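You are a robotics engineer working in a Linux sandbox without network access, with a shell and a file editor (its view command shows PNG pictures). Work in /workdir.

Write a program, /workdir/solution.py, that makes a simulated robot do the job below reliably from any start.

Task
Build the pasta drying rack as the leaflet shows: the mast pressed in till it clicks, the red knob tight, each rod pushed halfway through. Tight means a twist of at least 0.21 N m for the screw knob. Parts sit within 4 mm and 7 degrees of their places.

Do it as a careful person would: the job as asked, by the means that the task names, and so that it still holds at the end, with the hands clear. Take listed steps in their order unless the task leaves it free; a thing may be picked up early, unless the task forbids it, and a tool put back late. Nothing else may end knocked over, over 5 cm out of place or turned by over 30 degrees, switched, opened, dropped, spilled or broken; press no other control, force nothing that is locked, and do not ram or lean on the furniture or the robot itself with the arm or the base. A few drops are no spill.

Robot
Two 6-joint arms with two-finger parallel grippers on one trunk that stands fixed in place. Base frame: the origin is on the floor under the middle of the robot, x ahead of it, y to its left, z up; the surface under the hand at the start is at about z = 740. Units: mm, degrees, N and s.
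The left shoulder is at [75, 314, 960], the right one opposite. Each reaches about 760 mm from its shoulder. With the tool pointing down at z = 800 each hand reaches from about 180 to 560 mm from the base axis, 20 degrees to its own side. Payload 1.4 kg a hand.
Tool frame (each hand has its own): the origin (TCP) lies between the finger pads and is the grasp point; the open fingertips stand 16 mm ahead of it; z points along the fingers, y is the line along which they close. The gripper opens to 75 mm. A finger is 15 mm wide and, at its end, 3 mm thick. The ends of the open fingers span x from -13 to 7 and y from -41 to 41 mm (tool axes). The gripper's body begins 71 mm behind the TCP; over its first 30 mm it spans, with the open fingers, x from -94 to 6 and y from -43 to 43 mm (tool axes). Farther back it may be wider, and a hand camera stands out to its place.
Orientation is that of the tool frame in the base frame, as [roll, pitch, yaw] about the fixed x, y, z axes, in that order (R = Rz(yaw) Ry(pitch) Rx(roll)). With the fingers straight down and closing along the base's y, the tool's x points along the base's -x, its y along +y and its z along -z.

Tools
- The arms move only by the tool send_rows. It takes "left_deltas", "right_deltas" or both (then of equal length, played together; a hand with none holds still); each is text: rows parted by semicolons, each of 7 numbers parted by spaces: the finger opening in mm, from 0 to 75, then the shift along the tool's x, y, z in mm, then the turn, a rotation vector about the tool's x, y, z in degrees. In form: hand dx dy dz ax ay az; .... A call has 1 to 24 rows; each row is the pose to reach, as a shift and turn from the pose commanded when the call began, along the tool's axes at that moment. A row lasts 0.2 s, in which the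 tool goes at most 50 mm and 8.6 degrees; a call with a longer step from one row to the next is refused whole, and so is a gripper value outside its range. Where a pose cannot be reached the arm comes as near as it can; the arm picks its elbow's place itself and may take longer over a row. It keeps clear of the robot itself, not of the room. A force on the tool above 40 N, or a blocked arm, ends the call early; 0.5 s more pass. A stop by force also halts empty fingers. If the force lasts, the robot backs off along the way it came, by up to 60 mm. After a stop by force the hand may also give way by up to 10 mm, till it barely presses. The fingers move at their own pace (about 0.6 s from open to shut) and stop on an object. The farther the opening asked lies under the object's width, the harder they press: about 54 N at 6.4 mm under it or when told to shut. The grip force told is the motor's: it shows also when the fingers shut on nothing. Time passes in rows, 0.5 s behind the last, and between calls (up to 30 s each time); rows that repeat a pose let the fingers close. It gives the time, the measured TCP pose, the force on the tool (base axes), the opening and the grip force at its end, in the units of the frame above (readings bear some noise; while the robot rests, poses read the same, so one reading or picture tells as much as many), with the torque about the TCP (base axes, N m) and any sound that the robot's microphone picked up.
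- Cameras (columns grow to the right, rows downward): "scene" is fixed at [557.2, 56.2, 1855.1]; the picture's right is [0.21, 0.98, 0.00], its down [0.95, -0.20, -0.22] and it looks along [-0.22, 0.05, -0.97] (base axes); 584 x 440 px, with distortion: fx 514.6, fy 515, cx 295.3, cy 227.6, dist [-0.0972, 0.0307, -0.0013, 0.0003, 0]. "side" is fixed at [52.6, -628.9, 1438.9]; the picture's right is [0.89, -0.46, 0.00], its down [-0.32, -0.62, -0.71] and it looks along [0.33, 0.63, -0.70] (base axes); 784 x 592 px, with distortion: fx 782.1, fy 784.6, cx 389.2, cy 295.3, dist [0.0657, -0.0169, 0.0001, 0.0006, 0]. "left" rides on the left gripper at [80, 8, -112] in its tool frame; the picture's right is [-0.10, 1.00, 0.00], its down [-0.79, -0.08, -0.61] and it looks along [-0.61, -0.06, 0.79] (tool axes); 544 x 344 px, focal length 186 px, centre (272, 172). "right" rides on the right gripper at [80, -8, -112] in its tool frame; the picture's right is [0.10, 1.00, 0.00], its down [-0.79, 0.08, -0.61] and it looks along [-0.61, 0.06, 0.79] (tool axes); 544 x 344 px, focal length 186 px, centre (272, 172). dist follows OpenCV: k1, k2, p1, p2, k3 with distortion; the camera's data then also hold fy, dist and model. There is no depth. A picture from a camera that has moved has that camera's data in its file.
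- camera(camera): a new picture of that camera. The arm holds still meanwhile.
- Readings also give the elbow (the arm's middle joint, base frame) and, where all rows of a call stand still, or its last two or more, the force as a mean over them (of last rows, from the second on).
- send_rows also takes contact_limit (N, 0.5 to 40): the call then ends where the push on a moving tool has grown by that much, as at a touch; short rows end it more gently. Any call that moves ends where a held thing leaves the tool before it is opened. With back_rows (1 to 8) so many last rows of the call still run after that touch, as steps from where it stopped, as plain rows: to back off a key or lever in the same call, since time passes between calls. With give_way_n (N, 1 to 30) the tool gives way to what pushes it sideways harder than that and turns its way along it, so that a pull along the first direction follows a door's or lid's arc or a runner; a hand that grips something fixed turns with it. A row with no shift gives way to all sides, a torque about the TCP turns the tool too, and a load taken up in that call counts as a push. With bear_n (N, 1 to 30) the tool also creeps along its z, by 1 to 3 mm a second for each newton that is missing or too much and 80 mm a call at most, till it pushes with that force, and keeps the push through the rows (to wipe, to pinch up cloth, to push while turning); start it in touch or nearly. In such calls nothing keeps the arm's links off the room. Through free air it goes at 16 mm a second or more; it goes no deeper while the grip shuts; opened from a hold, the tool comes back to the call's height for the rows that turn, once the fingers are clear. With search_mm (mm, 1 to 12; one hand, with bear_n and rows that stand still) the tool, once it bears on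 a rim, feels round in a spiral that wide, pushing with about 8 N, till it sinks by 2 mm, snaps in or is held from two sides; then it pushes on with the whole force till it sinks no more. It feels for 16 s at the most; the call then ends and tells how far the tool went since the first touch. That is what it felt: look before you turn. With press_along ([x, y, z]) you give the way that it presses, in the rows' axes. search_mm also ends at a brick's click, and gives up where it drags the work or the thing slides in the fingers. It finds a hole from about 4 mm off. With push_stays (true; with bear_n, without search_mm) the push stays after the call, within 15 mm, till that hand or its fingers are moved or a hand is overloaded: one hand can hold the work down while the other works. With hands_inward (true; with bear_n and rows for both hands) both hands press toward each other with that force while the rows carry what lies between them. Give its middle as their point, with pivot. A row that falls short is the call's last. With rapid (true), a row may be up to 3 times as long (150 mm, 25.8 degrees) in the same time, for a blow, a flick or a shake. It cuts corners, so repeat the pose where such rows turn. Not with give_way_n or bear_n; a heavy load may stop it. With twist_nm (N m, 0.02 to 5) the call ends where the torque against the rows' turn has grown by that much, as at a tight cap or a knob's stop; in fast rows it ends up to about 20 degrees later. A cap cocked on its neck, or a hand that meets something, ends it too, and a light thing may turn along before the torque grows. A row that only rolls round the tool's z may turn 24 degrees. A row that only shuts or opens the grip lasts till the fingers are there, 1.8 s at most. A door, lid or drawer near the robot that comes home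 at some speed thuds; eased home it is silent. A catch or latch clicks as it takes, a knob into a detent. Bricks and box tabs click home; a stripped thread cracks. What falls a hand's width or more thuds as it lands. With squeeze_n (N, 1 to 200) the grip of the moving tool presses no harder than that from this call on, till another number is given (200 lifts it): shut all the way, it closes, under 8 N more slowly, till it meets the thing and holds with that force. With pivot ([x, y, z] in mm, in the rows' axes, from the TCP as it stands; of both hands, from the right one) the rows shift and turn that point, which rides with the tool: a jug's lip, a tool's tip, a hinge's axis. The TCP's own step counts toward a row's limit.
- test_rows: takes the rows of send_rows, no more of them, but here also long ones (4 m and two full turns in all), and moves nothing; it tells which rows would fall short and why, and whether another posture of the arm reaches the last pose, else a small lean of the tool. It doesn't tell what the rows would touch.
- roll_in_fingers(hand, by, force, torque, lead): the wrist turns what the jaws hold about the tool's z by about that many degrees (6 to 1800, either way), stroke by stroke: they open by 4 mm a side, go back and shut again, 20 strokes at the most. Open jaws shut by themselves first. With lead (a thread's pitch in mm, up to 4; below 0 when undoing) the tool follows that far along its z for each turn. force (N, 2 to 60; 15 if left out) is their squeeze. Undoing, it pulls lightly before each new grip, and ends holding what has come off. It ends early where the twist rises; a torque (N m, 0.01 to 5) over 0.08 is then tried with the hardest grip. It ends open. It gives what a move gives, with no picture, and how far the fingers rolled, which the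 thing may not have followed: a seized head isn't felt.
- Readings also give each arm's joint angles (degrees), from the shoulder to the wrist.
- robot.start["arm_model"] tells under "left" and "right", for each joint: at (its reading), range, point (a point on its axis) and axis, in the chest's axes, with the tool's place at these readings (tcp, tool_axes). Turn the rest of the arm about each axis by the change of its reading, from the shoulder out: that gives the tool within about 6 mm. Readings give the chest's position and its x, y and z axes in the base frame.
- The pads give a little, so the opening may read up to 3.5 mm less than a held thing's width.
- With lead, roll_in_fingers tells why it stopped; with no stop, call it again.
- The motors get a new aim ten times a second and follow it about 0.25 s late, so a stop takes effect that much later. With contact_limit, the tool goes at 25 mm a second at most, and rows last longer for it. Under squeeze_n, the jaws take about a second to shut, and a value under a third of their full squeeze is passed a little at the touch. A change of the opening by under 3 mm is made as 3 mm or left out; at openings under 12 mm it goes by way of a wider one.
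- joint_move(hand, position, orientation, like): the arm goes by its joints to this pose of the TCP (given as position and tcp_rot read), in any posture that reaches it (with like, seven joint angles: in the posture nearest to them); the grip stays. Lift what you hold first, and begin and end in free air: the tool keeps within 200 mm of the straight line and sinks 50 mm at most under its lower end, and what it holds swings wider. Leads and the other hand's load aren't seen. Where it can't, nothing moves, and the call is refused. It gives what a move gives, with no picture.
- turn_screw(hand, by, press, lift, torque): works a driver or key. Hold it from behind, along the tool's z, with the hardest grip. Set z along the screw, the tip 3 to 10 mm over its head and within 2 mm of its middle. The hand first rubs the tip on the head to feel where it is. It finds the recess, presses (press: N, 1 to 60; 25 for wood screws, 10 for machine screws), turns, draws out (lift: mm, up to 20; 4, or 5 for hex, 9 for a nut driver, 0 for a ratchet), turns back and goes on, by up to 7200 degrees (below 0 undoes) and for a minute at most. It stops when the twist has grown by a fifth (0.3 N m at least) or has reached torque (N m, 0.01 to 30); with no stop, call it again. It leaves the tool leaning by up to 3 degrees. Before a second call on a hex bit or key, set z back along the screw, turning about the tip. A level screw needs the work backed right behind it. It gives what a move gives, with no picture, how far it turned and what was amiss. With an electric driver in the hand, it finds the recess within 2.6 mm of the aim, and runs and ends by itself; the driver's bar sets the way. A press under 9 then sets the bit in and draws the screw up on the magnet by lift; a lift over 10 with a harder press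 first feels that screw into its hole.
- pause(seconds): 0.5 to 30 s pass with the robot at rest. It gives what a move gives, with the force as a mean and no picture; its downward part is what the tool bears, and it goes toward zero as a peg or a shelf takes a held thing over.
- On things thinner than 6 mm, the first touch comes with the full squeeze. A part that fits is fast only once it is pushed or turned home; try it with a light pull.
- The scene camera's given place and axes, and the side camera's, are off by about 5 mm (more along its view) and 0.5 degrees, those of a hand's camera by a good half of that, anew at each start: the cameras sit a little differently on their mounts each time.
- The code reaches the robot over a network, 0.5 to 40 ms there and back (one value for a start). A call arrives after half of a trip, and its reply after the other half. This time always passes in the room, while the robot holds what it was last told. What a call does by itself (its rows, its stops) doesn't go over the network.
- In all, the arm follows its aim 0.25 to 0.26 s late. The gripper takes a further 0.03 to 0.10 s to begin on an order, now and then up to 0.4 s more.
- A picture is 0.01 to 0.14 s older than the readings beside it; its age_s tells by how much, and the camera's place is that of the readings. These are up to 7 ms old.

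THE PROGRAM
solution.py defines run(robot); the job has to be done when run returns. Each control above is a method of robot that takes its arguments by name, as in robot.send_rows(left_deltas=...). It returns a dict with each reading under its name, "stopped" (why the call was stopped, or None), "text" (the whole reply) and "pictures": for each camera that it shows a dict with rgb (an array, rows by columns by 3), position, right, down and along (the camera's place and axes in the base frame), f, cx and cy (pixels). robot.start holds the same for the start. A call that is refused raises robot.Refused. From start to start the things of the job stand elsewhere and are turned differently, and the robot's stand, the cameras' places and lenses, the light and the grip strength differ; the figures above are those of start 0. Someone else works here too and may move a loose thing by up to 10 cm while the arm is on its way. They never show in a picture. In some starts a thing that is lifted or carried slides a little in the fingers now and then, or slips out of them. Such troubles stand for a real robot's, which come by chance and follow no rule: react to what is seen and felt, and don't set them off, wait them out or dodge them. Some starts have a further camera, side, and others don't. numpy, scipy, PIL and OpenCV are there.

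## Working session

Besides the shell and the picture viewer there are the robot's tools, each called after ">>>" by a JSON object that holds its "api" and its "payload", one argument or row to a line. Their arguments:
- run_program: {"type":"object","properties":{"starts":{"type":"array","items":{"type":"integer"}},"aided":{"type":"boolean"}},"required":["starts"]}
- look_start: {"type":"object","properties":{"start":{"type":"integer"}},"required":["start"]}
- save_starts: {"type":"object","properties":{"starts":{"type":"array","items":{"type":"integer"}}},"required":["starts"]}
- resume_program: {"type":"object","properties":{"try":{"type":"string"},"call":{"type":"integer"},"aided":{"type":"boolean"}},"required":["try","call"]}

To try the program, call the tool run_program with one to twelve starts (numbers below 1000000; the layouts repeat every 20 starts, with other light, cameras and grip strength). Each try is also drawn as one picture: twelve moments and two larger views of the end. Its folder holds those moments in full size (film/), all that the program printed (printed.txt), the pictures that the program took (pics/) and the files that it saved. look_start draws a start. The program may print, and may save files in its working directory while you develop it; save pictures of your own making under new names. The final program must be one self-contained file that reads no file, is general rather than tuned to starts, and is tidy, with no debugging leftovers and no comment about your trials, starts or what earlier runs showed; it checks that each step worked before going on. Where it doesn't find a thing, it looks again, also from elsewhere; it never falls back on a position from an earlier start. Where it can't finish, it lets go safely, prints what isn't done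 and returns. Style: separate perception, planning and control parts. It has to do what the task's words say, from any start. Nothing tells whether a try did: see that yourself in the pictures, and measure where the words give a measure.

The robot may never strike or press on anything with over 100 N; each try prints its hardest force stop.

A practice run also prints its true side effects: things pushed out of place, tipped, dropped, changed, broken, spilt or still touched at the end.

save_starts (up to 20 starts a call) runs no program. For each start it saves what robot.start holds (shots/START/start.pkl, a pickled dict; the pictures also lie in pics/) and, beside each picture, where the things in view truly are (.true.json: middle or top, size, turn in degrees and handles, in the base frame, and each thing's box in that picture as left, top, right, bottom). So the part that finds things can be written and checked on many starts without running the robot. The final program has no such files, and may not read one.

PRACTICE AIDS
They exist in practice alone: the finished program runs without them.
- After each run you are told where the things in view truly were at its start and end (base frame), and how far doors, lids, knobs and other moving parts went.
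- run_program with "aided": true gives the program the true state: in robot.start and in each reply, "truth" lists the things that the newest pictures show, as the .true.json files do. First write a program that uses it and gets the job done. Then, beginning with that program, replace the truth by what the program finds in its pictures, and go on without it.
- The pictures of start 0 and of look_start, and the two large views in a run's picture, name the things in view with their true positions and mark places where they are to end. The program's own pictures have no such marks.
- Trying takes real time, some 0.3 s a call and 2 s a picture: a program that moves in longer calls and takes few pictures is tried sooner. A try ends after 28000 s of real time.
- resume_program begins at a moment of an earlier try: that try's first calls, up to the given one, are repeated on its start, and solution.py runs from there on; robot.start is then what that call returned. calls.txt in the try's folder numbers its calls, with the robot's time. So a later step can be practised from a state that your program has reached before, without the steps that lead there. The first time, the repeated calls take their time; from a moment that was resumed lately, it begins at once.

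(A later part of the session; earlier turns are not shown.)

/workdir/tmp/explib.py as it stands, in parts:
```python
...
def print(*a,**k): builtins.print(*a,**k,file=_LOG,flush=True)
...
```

View /workdir/tmp/a.png

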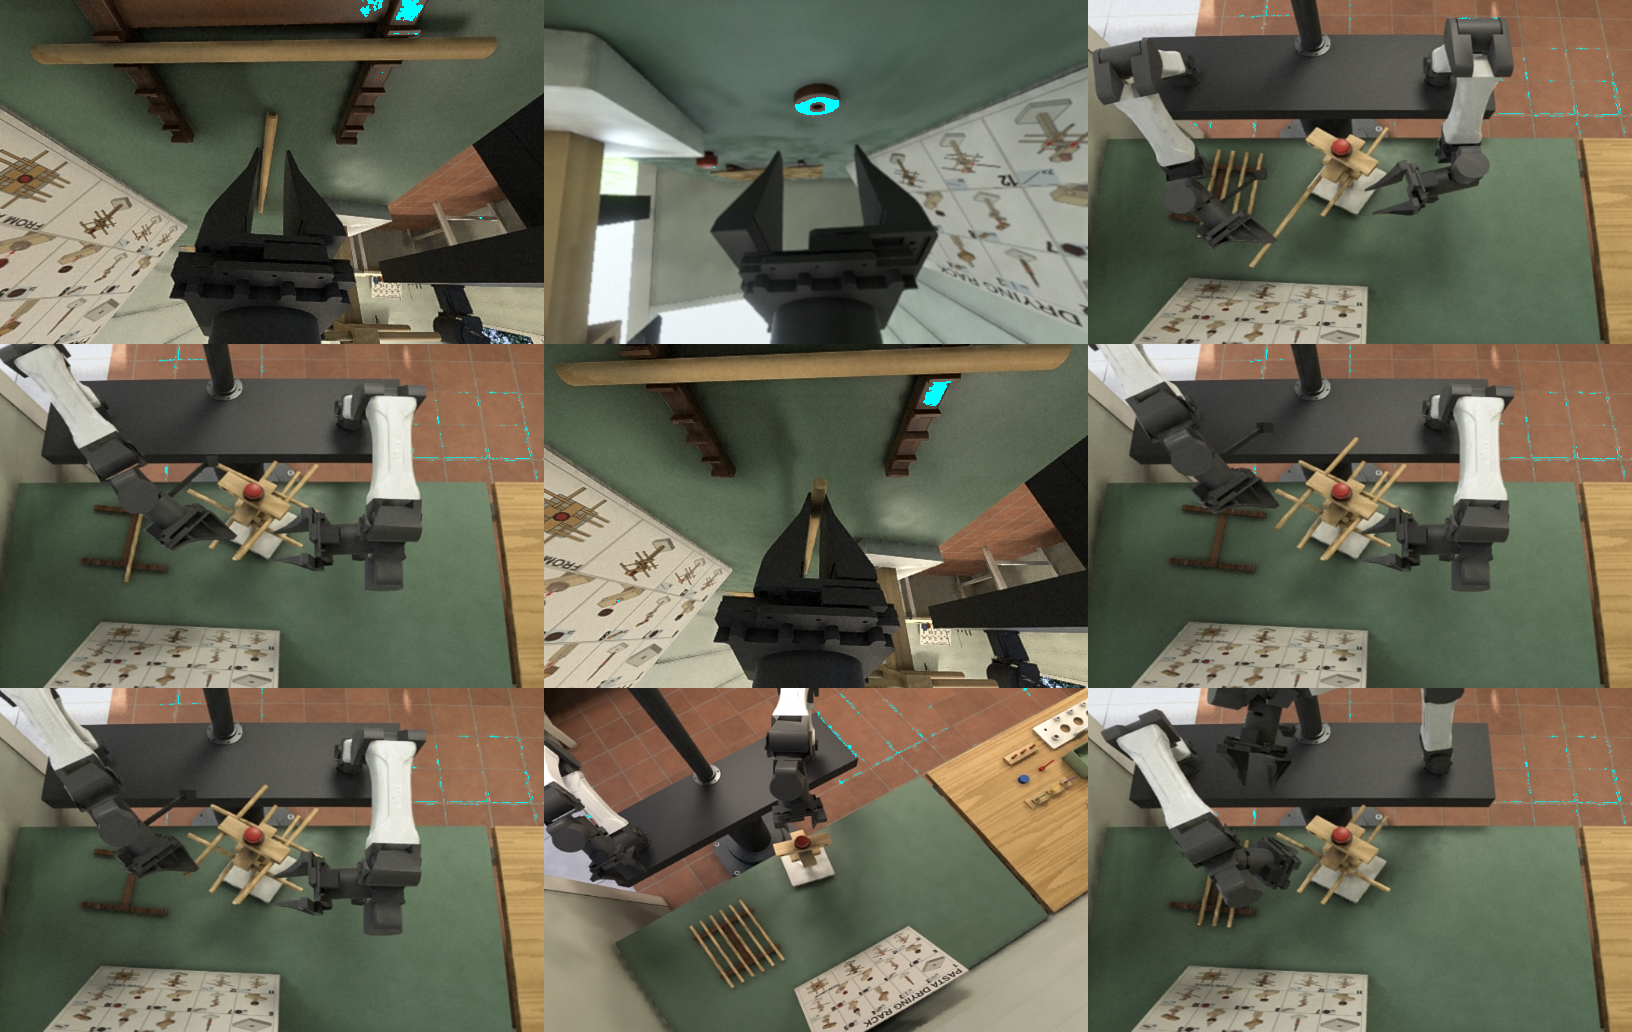

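>>> {"api": "run_program", "payload": {
  "starts": [155,117,118,119,120,121,122]
}}

```text
start 155: the program ran to its end; ended at 1247 s after 821 calls; force stops 0; side effects: none; picture: runs/039_start155/film.png
truly, at the start (base frame, mm): marble foot middle [539.0, -101.0, 755.0], turned 48.0 degrees; short cross block middle [507.0, 374.0, 752.0], turned -82.0 degrees; drying rod middle [487.0, -269.0, 757.0], turned -78.0 degrees; drying rod middle [494.0, -304.0, 757.0], turned -78.0 degrees; square spacer middle [288.0, 207.0, 753.0], turned -61.0 degrees; medium cross block middle [533.0, 253.0, 752.0], turned 34.0 degrees; drying rod middle [501.0, -339.0, 757.0], turned -78.0 degrees; drying rod middle [509.0, -374.0, 757.0], turned -78.0 degrees; square spacer middle [399.0, 312.0, 753.0], turned -142.0 degrees; long cross block middle [385.0, 158.0, 752.0], turned 55.0 degrees; drying rod middle [516.0, -410.0, 757.0], turned -78.0 degrees; drying rod middle [523.0, -445.0, 757.0], turned -78.0 degrees; round collar middle [559.0, 112.0, 744.0], turned 56.0 degrees; rack mast middle [435.0, 44.0, 754.0], turned -94.0 degrees; screw knob middle [397.0, -164.0, 753.0], turned -3.0 degrees; rod rest middle [505.0, -357.0, 749.0], turned -78.0 degrees
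truly, at the end (base frame, mm): marble foot middle [366.0, 6.0, 755.0], turned 82.0 degrees; short cross block middle [366.0, 5.0, 932.0], turned 82.0 degrees; drying rod middle [377.0, 61.0, 1031.0], turned -101.0 degrees; drying rod middle [325.0, 13.0, 981.0], turned -9.0 degrees; square spacer middle [366.0, 6.0, 1007.0], turned -100.0 degrees; medium cross block middle [367.0, 6.0, 982.0], turned -9.0 degrees; drying rod middle [355.0, -49.0, 1031.0], turned -101.0 degrees; drying rod middle [408.0, -1.0, 981.0], turned -9.0 degrees; square spacer middle [366.0, 6.0, 957.0], turned -99.0 degrees; long cross block middle [366.0, 6.0, 1032.0], turned 79.0 degrees; drying rod middle [363.0, -22.0, 931.0], turned -98.0 degrees; drying rod middle [369.0, 33.0, 931.0], turned -98.0 degrees; round collar middle [366.0, 6.0, 1048.0], turned 16.0 degrees; rack mast middle [366.0, 6.0, 910.0], turned -98.0 degrees; screw knob middle [366.0, 6.0, 1066.0], turned -31.0 degrees
Setback at 'set the rack within reach': stopped in row 11 (right hand): the arm was blocked; the commanded pose is now the measured one
Setback at 'set the rack within reach': the rack has been moved
Setback at 'put the spacer on': the spacer isn't seen where it was
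The knob holds against a twist of 0.36 N m.
The rack is built.

start 117: the program ran to its end; ended at 1207 s after 808 calls; force stops 0; side effects: none; picture: runs/039_start117/film.png
truly, at the start (base frame, mm): marble foot middle [356.0, 77.0, 755.0], turned -119.0 degrees; short cross block middle [492.0, 337.0, 752.0], turned -89.0 degrees; drying rod middle [366.0, -86.0, 757.0], turned -105.0 degrees; drying rod middle [356.0, -121.0, 757.0], turned -105.0 degrees; square spacer middle [463.0, 458.0, 753.0], turned -11.0 degrees; medium cross block middle [601.0, 388.0, 752.0], turned -157.0 degrees; drying rod middle [347.0, -155.0, 757.0], turned -105.0 degrees; drying rod middle [337.0, -190.0, 757.0], turned -105.0 degrees; square spacer middle [401.0, 263.0, 753.0], turned 142.0 degrees; long cross block middle [309.0, 426.0, 752.0], turned -41.0 degrees; drying rod middle [328.0, -225.0, 757.0], turned -105.0 degrees; drying rod middle [318.0, -260.0, 757.0], turned -105.0 degrees; round collar middle [420.0, 552.0, 744.0], turned 7.0 degrees; rack mast middle [377.0, 207.0, 754.0], turned -90.0 degrees; screw knob middle [496.0, 125.0, 753.0], turned -120.0 degrees; rod rest middle [342.0, -173.0, 749.0], turned -105.0 degrees
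truly, at the end (base frame, mm): marble foot middle [358.0, 49.0, 755.0], turned -89.0 degrees; short cross block middle [358.0, 49.0, 932.0], turned 91.0 degrees; drying rod middle [357.0, 105.0, 1031.0], turned 91.0 degrees; drying rod middle [358.0, 22.0, 931.0], turned -89.0 degrees; square spacer middle [358.0, 50.0, 957.0], turned 0.0 degrees; medium cross block middle [358.0, 49.0, 982.0], turned -179.0 degrees; drying rod middle [358.0, 77.0, 931.0], turned -89.0 degrees; drying rod middle [358.0, -7.0, 1031.0], turned -90.0 degrees; square spacer middle [358.0, 49.0, 1007.0], turned 90.0 degrees; long cross block middle [358.0, 49.0, 1032.0], turned -89.0 degrees; drying rod middle [316.0, 48.0, 981.0], turned 1.0 degrees; drying rod middle [400.0, 49.0, 981.0], turned -179.0 degrees; round collar middle [358.0, 50.0, 1048.0], turned -21.0 degrees; rack mast middle [358.0, 49.0, 910.0], turned -179.0 degrees; screw knob middle [358.0, 49.0, 1066.0], turned -97.0 degrees; rod rest middle [342.0, -174.0, 749.0], turned -106.0 degrees
The knob holds against a twist of 0.37 N m.
The rack is built.

start 118: the program ran to its end; ended at 1306 s after 866 calls; force stops 0; side effects: none; picture: runs/039_start118/film.png
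truly, at the start (base frame, mm): marble foot middle [464.0, -103.0, 755.0], turned -2.0 degrees; short cross block middle [459.0, 103.0, 752.0], turned 171.0 degrees; drying rod middle [477.0, -357.0, 757.0], turned -91.0 degrees; drying rod middle [476.0, -393.0, 757.0], turned -91.0 degrees; square spacer middle [381.0, 137.0, 753.0], turned 177.0 degrees; medium cross block middle [320.0, 313.0, 752.0], turned 153.0 degrees; drying rod middle [475.0, -429.0, 757.0], turned -91.0 degrees; drying rod middle [475.0, -465.0, 757.0], turned -91.0 degrees; square spacer middle [507.0, 191.0, 753.0], turned 24.0 degrees; long cross block middle [287.0, 120.0, 752.0], turned -133.0 degrees; drying rod middle [474.0, -501.0, 757.0], turned -91.0 degrees; drying rod middle [473.0, -537.0, 757.0], turned -91.0 degrees; round collar middle [577.0, 211.0, 744.0], turned 13.0 degrees; rack mast middle [442.0, 6.0, 754.0], turned -92.0 degrees; screw knob middle [351.0, -248.0, 753.0], turned 147.0 degrees; rod rest middle [475.0, -447.0, 749.0], turned -91.0 degrees
truly, at the end (base frame, mm): marble foot middle [355.0, -3.0, 755.0], turned -4.0 degrees; short cross block middle [355.0, -3.0, 932.0], turned 85.0 degrees; drying rod middle [358.0, 25.0, 931.0], turned 85.0 degrees; drying rod middle [352.0, -31.0, 931.0], turned -95.0 degrees; square spacer middle [355.0, -3.0, 1007.0], turned 83.0 degrees; medium cross block middle [355.0, -3.0, 982.0], turned -6.0 degrees; drying rod middle [347.0, -58.0, 1031.0], turned -98.0 degrees; drying rod middle [363.0, 53.0, 1031.0], turned -97.0 degrees; square spacer middle [355.0, -3.0, 957.0], turned -6.0 degrees; long cross block middle [355.0, -3.0, 1032.0], turned -97.0 degrees; drying rod middle [313.0, 1.0, 981.0], turned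 -6.0 degrees; drying rod middle [396.0, -8.0, 981.0], turned -6.0 degrees; round collar middle [355.0, -3.0, 1048.0], turned -26.0 degrees; rack mast middle [355.0, -3.0, 910.0], turned 176.0 degrees; screw knob middle [355.0, -3.0, 1066.0], turned 128.0 degrees
The knob holds against a twist of 0.41 N m.
The rack is built.

start 119: the program ran to its end; ended at 1795 s after 1214 calls; force stops 0; side effects: none; picture: runs/039_start119/film.png
truly, at the start (base frame, mm): marble foot middle [472.0, 31.0, 755.0], turned 170.0 degrees; short cross block middle [253.0, 328.0, 752.0], turned 92.0 degrees; drying rod middle [297.0, -191.0, 757.0], turned -60.0 degrees; drying rod middle [315.0, -222.0, 757.0], turned -60.0 degrees; square spacer middle [434.0, 468.0, 753.0], turned -141.0 degrees; medium cross block middle [351.0, 313.0, 752.0], turned -9.0 degrees; drying rod middle [333.0, -253.0, 757.0], turned -60.0 degrees; drying rod middle [351.0, -284.0, 757.0], turned -60.0 degrees; square spacer middle [349.0, 414.0, 753.0], turned -142.0 degrees; long cross block middle [331.0, 77.0, 752.0], turned -73.0 degrees; drying rod middle [369.0, -316.0, 757.0], turned -60.0 degrees; drying rod middle [387.0, -347.0, 757.0], turned -60.0 degrees; round collar middle [536.0, 352.0, 744.0], turned -123.0 degrees; rack mast middle [326.0, 192.0, 754.0], turned -93.0 degrees; screw knob middle [241.0, -64.0, 753.0], turned 41.0 degrees; rod rest middle [342.0, -269.0, 749.0], turned -60.0 degrees
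truly, at the end (base frame, mm): marble foot middle [347.0, 26.0, 755.0], turned 175.0 degrees; short cross block middle [347.0, 26.0, 932.0], turned 86.0 degrees; drying rod middle [342.0, -29.0, 1031.0], turned -95.0 degrees; drying rod middle [305.0, 30.0, 981.0], turned -5.0 degrees; square spacer middle [346.0, 27.0, 957.0], turned 175.0 degrees; medium cross block middle [347.0, 26.0, 982.0], turned -5.0 degrees; drying rod middle [344.0, -1.0, 931.0], turned -94.0 degrees; drying rod middle [352.0, 83.0, 1031.0], turned 85.0 degrees; square spacer middle [347.0, 27.0, 1007.0], turned -95.0 degrees; long cross block middle [347.0, 27.0, 1032.0], turned -95.0 degrees; drying rod middle [349.0, 54.0, 931.0], turned -94.0 degrees; drying rod middle [389.0, 23.0, 981.0], turned -5.0 degrees; round collar middle [347.0, 27.0, 1048.0], turned 154.0 degrees; rack mast middle [347.0, 26.0, 910.0], turned 176.0 degrees; screw knob middle [347.0, 26.0, 1066.0], turned -36.0 degrees; rod rest middle [342.0, -269.0, 749.0], turned -60.0 degrees
The knob holds against a twist of 0.34 N m.
The rack is built.

start 120: the program ran to its end; ended at 1196 s after 801 calls; force stops 0; side effects: none; picture: runs/039_start120/film.png
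truly, at the start (base frame, mm): marble foot middle [339.0, 57.0, 755.0], turned -92.0 degrees; short cross block middle [257.0, 535.0, 752.0], turned -126.0 degrees; drying rod middle [365.0, -129.0, 757.0], turned -85.0 degrees; drying rod middle [368.0, -164.0, 757.0], turned -85.0 degrees; square spacer middle [593.0, 291.0, 753.0], turned -112.0 degrees; medium cross block middle [478.0, 370.0, 752.0], turned -177.0 degrees; drying rod middle [372.0, -200.0, 757.0], turned -85.0 degrees; drying rod middle [375.0, -236.0, 757.0], turned -85.0 degrees; square spacer middle [336.0, 441.0, 753.0], turned 122.0 degrees; long cross block middle [297.0, 297.0, 752.0], turned -51.0 degrees; drying rod middle [378.0, -272.0, 757.0], turned -85.0 degrees; drying rod middle [382.0, -308.0, 757.0], turned -85.0 degrees; round collar middle [601.0, 411.0, 744.0], turned 123.0 degrees; rack mast middle [364.0, 180.0, 754.0], turned -83.0 degrees; screw knob middle [505.0, -12.0, 753.0], turned 36.0 degrees; rod rest middle [373.0, -218.0, 749.0], turned -85.0 degrees
truly, at the end (base frame, mm): marble foot middle [343.0, 34.0, 755.0], turned -92.0 degrees; short cross block middle [343.0, 33.0, 932.0], turned 88.0 degrees; drying rod middle [344.0, 62.0, 931.0], turned 88.0 degrees; drying rod middle [385.0, 33.0, 981.0], turned -2.0 degrees; square spacer middle [343.0, 34.0, 957.0], turned 88.0 degrees; medium cross block middle [343.0, 34.0, 982.0], turned 178.0 degrees; drying rod middle [340.0, -22.0, 1031.0], turned -92.0 degrees; drying rod middle [344.0, 90.0, 1031.0], turned 88.0 degrees; square spacer middle [343.0, 34.0, 1007.0], turned 89.0 degrees; long cross block middle [343.0, 34.0, 1032.0], turned -92.0 degrees; drying rod middle [301.0, 35.0, 981.0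], turned -2.0 degrees; drying rod middle [343.0, 5.0, 931.0], turned -92.0 degrees; round collar middle [343.0, 34.0, 1048.0], turned 46.0 degrees; rack mast middle [343.0, 34.0, 910.0], turned 178.0 degrees; screw knob middle [343.0, 34.0, 1066.0], turned -13.0 degrees; rod rest middle [373.0, -218.0, 749.0], turned -85.0 degrees
The knob holds against a twist of 0.37 N m.
The rack is built.

start 121: the program ran to its end; ended at 2029 s after 1247 calls; force stops 0; side effects: none; picture: runs/039_start121/film.png
truly, at the start (base frame, mm): marble foot middle [286.0, -90.0, 755.0], turned 95.0 degrees; short cross block middle [210.0, 246.0, 752.0], turned 88.0 degrees; drying rod middle [395.0, -290.0, 757.0], turned -120.0 degrees; drying rod middle [376.0, -321.0, 757.0], turned -120.0 degrees; square spacer middle [347.0, 409.0, 753.0], turned 72.0 degrees; medium cross block middle [551.0, 155.0, 752.0], turned 178.0 degrees; drying rod middle [358.0, -352.0, 757.0], turned -120.0 degrees; drying rod middle [340.0, -383.0, 757.0], turned -120.0 degrees; square spacer middle [273.0, 197.0, 753.0], turned -105.0 degrees; long cross block middle [406.0, 280.0, 752.0], turned 160.0 degrees; drying rod middle [322.0, -414.0, 757.0], turned -120.0 degrees; drying rod middle [303.0, -445.0, 757.0], turned -120.0 degrees; round collar middle [515.0, 365.0, 744.0], turned -130.0 degrees; rack mast middle [352.0, 54.0, 754.0], turned -84.0 degrees; screw knob middle [490.0, -34.0, 753.0], turned -119.0 degrees; rod rest middle [349.0, -367.0, 749.0], turned -120.0 degrees
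truly, at the end (base frame, mm): marble foot middle [333.0, 20.0, 755.0], turned 83.0 degrees; short cross block middle [333.0, 21.0, 932.0], turned 83.0 degrees; drying rod middle [375.0, 16.0, 981.0], turned -5.0 degrees; drying rod middle [292.0, 25.0, 981.0], turned -5.0 degrees; square spacer middle [333.0, 21.0, 957.0], turned -97.0 degrees; medium cross block middle [333.0, 21.0, 982.0], turned 175.0 degrees; drying rod middle [337.0, 49.0, 931.0], turned -97.0 degrees; drying rod middle [329.0, -35.0, 1031.0], turned -95.0 degrees; square spacer middle [333.0, 21.0, 1007.0], turned -95.0 degrees; long cross block middle [333.0, 21.0, 1032.0], turned 85.0 degrees; drying rod middle [328.0, -7.0, 931.0], turned -97.0 degrees; drying rod middle [337.0, 77.0, 1031.0], turned 85.0 degrees; round collar middle [333.0, 21.0, 1048.0], turned 150.0 degrees; rack mast middle [333.0, 20.0, 910.0], turned 174.0 degrees; screw knob middle [333.0, 20.0, 1066.0], turned -31.0 degrees; rod rest middle [349.0, -367.0, 749.0], turned -121.0 degrees
The knob holds against a twist of 0.33 N m.
The rack is built.

start 122: the program ran to its end; ended at 1500 s after 1131 calls; force stops 0; side effects: none; picture: runs/039_start122/film.png
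truly, at the start (base frame, mm): marble foot middle [421.0, -57.0, 755.0], turned 72.0 degrees; short cross block middle [305.0, 349.0, 752.0], turned -69.0 degrees; drying rod middle [375.0, -229.0, 757.0], turned -88.0 degrees; drying rod middle [376.0, -265.0, 757.0], turned -88.0 degrees; square spacer middle [196.0, 295.0, 753.0], turned 179.0 degrees; medium cross block middle [510.0, 209.0, 752.0], turned -163.0 degrees; drying rod middle [377.0, -301.0, 757.0], turned -88.0 degrees; drying rod middle [378.0, -337.0, 757.0], turned -88.0 degrees; square spacer middle [491.0, 376.0, 753.0], turned -131.0 degrees; long cross block middle [335.0, 180.0, 752.0], turned -145.0 degrees; drying rod middle [379.0, -373.0, 757.0], turned -88.0 degrees; drying rod middle [380.0, -409.0, 757.0], turned -88.0 degrees; round collar middle [335.0, 456.0, 744.0], turned 146.0 degrees; rack mast middle [386.0, 86.0, 754.0], turned -92.0 degrees; screw knob middle [284.0, -158.0, 753.0], turned -51.0 degrees; rod rest middle [378.0, -319.0, 749.0], turned -88.0 degrees
truly, at the end (base frame, mm): marble foot middle [353.0, 24.0, 755.0], turned 91.0 degrees; short cross block middle [353.0, 24.0, 932.0], turned -89.0 degrees; drying rod middle [351.0, 52.0, 931.0], turned 91.0 degrees; drying rod middle [311.0, 23.0, 981.0], turned 0.0 degrees; square spacer middle [353.0, 24.0, 1007.0], turned -91.0 degrees; medium cross block middle [353.0, 24.0, 982.0], turned 180.0 degrees; drying rod middle [396.0, 23.0, 981.0], turned 0.0 degrees; drying rod middle [352.0, -32.0, 1031.0], turned -92.0 degrees; square spacer middle [353.0, 24.0, 957.0], turned 180.0 degrees; long cross block middle [353.0, 24.0, 1032.0], turned 88.0 degrees; drying rod middle [354.0, -3.0, 931.0],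 turned -89.0 degrees; drying rod middle [353.0, 80.0, 1031.0], turned 88.0 degrees; round collar middle [353.0, 24.0, 1048.0], turned 3.0 degrees; rack mast middle [353.0, 24.0, 910.0], turned -179.0 degrees; screw knob middle [353.0, 24.0, 1066.0], turned -42.0 degrees; rod rest middle [378.0, -319.0, 749.0], turned -88.0 degrees
Setback at 'put the spacer on': out of reach
The knob holds against a twist of 0.36 N m.
Setback at 'push rod 2 through the medium block': no clear path to fold the arm
Setback at 'push rod 2 through the medium block': no clear path to fold the arm
The rack is built.
```

```bash
cd /workdir; cmp solution.py tmp/final_039.py && echo same; python3 - <<'E'
import numpy as np
# block (x,y,yaw), then its two rods (x,y,yaw), from the reported true end places
D={155:[((366,5,82),(363,-22,-98),(369,33,-98)),((367,6,-9),(325,13,-9),(408,-1,-9)),((366,6,79),(377,61,-101),(355,-49,-101))],
117:[((358,49,91),(358,22,-89),(358,77,-89)),((358,49,-179),(316,48,1),(400,49,-179)),((358,49,-89),(357,105,91),(358,-7,-90))],
118:[((355,-3,85),(358,25,85),(352,-31,-95)),((355,-3,-6),(313,1,-6),(396,-8,-6)),((355,-3,-97),(347,-58,-98),(363,53,-97))],
119:[((347,26,86),(344,-1,-94),(349,54,-94)),((347,26,-5),(305,30,-5),(389,23,-5)),((347,27,-95),(342,-29,-95),(352,83,85))],
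120:[((343,33,88),(344,62,88),(343,5,-92)),((343,34,178),(385,33,-2),(301,35,-2)),((343,34,-92),(340,-22,-92),(344,90,88))],
121:[((333,21,83),(337,49,-97),(328,-7,-97)),((333,21,175),(375,16,-5),(292,25,-5)),((333,21,85),(329,-35,-95),(337,77,85))],
122:[((353,24,-89),(351,52,91),(354,-3,-89)),((353,24,180),(311,23,0),(396,23,0)),((353,24,88),(352,-32,-92),(353,80,88))],
110:[((343,84,-121),(330,59,-121),(358,107,-121)),((343,84,149),(379,62,-31),(307,105,-31)),((343,84,55),(310,39,-124),(376,129,-125))],
111:[((390,34,-86),(393,6,-86),(389,62,-86)),((391,33,4),(349,29,4),(433,36,4)),((391,34,-86),(387,90,-86),(395,-22,-86))],
116:[((387,40,89),(386,12,-91),(387,68,-91)),((387,41,180),(346,40,0),(429,41,0)),((387,41,-91),(385,-15,-91),(388,97,-91))]}
for s,bl in D.items():
    off=[abs(np.dot(np.subtract(r[:2],b[:2]),(-np.sin(np.radians(b[2])),np.cos(np.radians(b[2]))))) for b,*rs in bl for r in rs]
    print(s,'worst rod off its middle %.1f mm'%max(off),'worst block turn',max(abs((b[2]-bl[0][0][2]+45)%90-45) for b,*_ in bl))
E
grep -c "open(\|pickle\|truth\|# dev" solution.py; grep -n "^import\|^from" solution.py
```

```text
same
155 worst rod off its middle 0.9 mm worst block turn 3
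117 worst rod off its middle 1.0 mm worst block turn 0
118 worst rod off its middle 1.2 mm worst block turn 2
119 worst rod off its middle 1.1 mm worst block turn 1
120 worst rod off its middle 1.0 mm worst block turn 0
121 worst rod off its middle 1.6 mm worst block turn 2
122 worst rod off its middle 2.0 mm worst block turn 3
110 worst rod off its middle 1.7 mm worst block turn 4
111 worst rod off its middle 1.1 mm worst block turn 0
116 worst rod off its middle 1.0 mm worst block turn 1
0
2:import collections
3:import contextlib
4:import copy
5:import functools
6:import itertools
7:import re
9:import cv2
10:import numpy as np
11:from scipy.spatial import ConvexHull
12:from scipy.spatial.transform import Rotation
```

View /workdir/runs/039_start155/film.png

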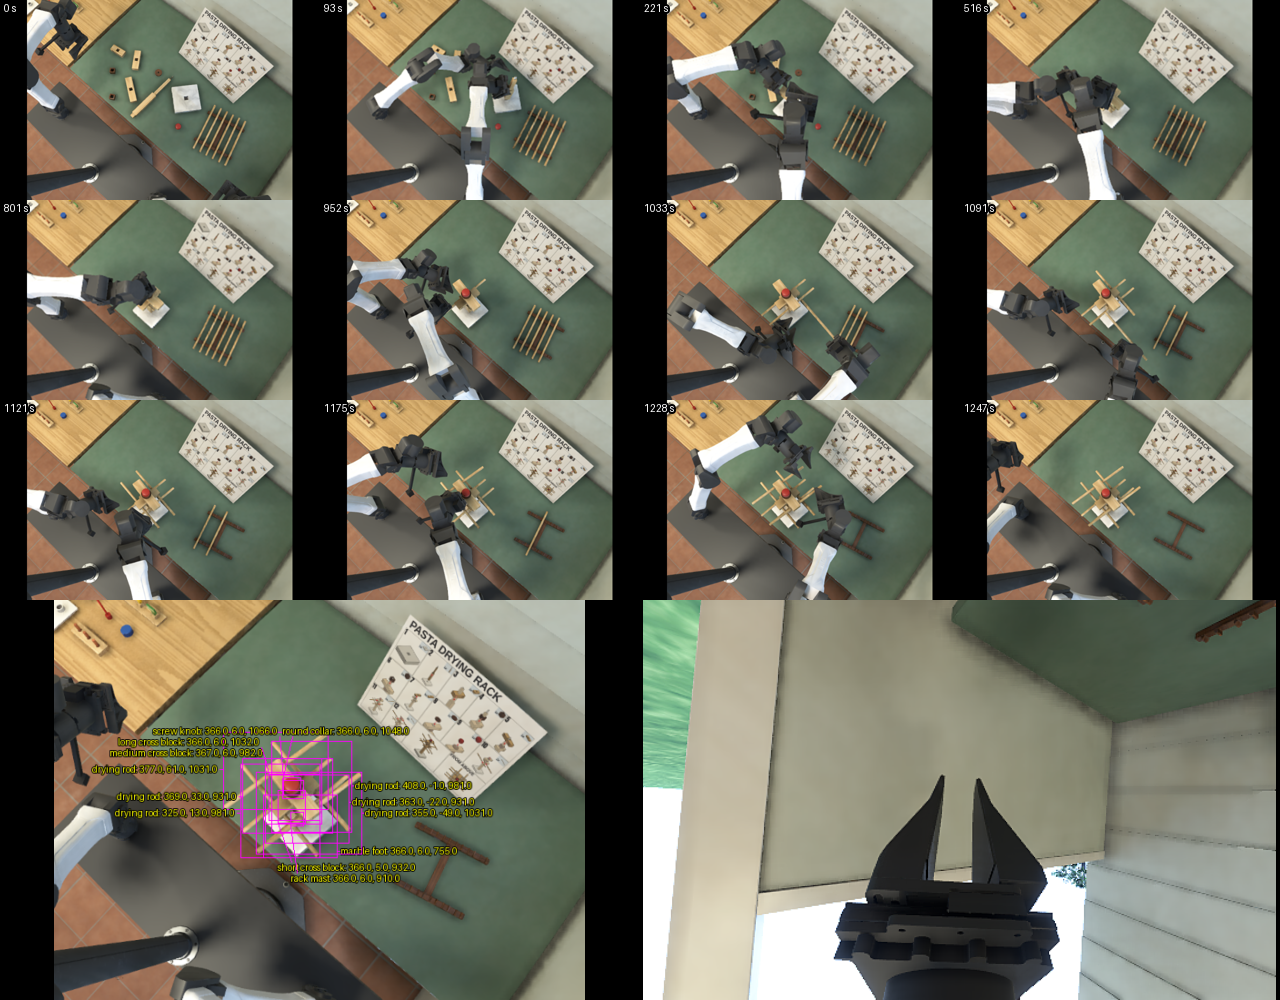

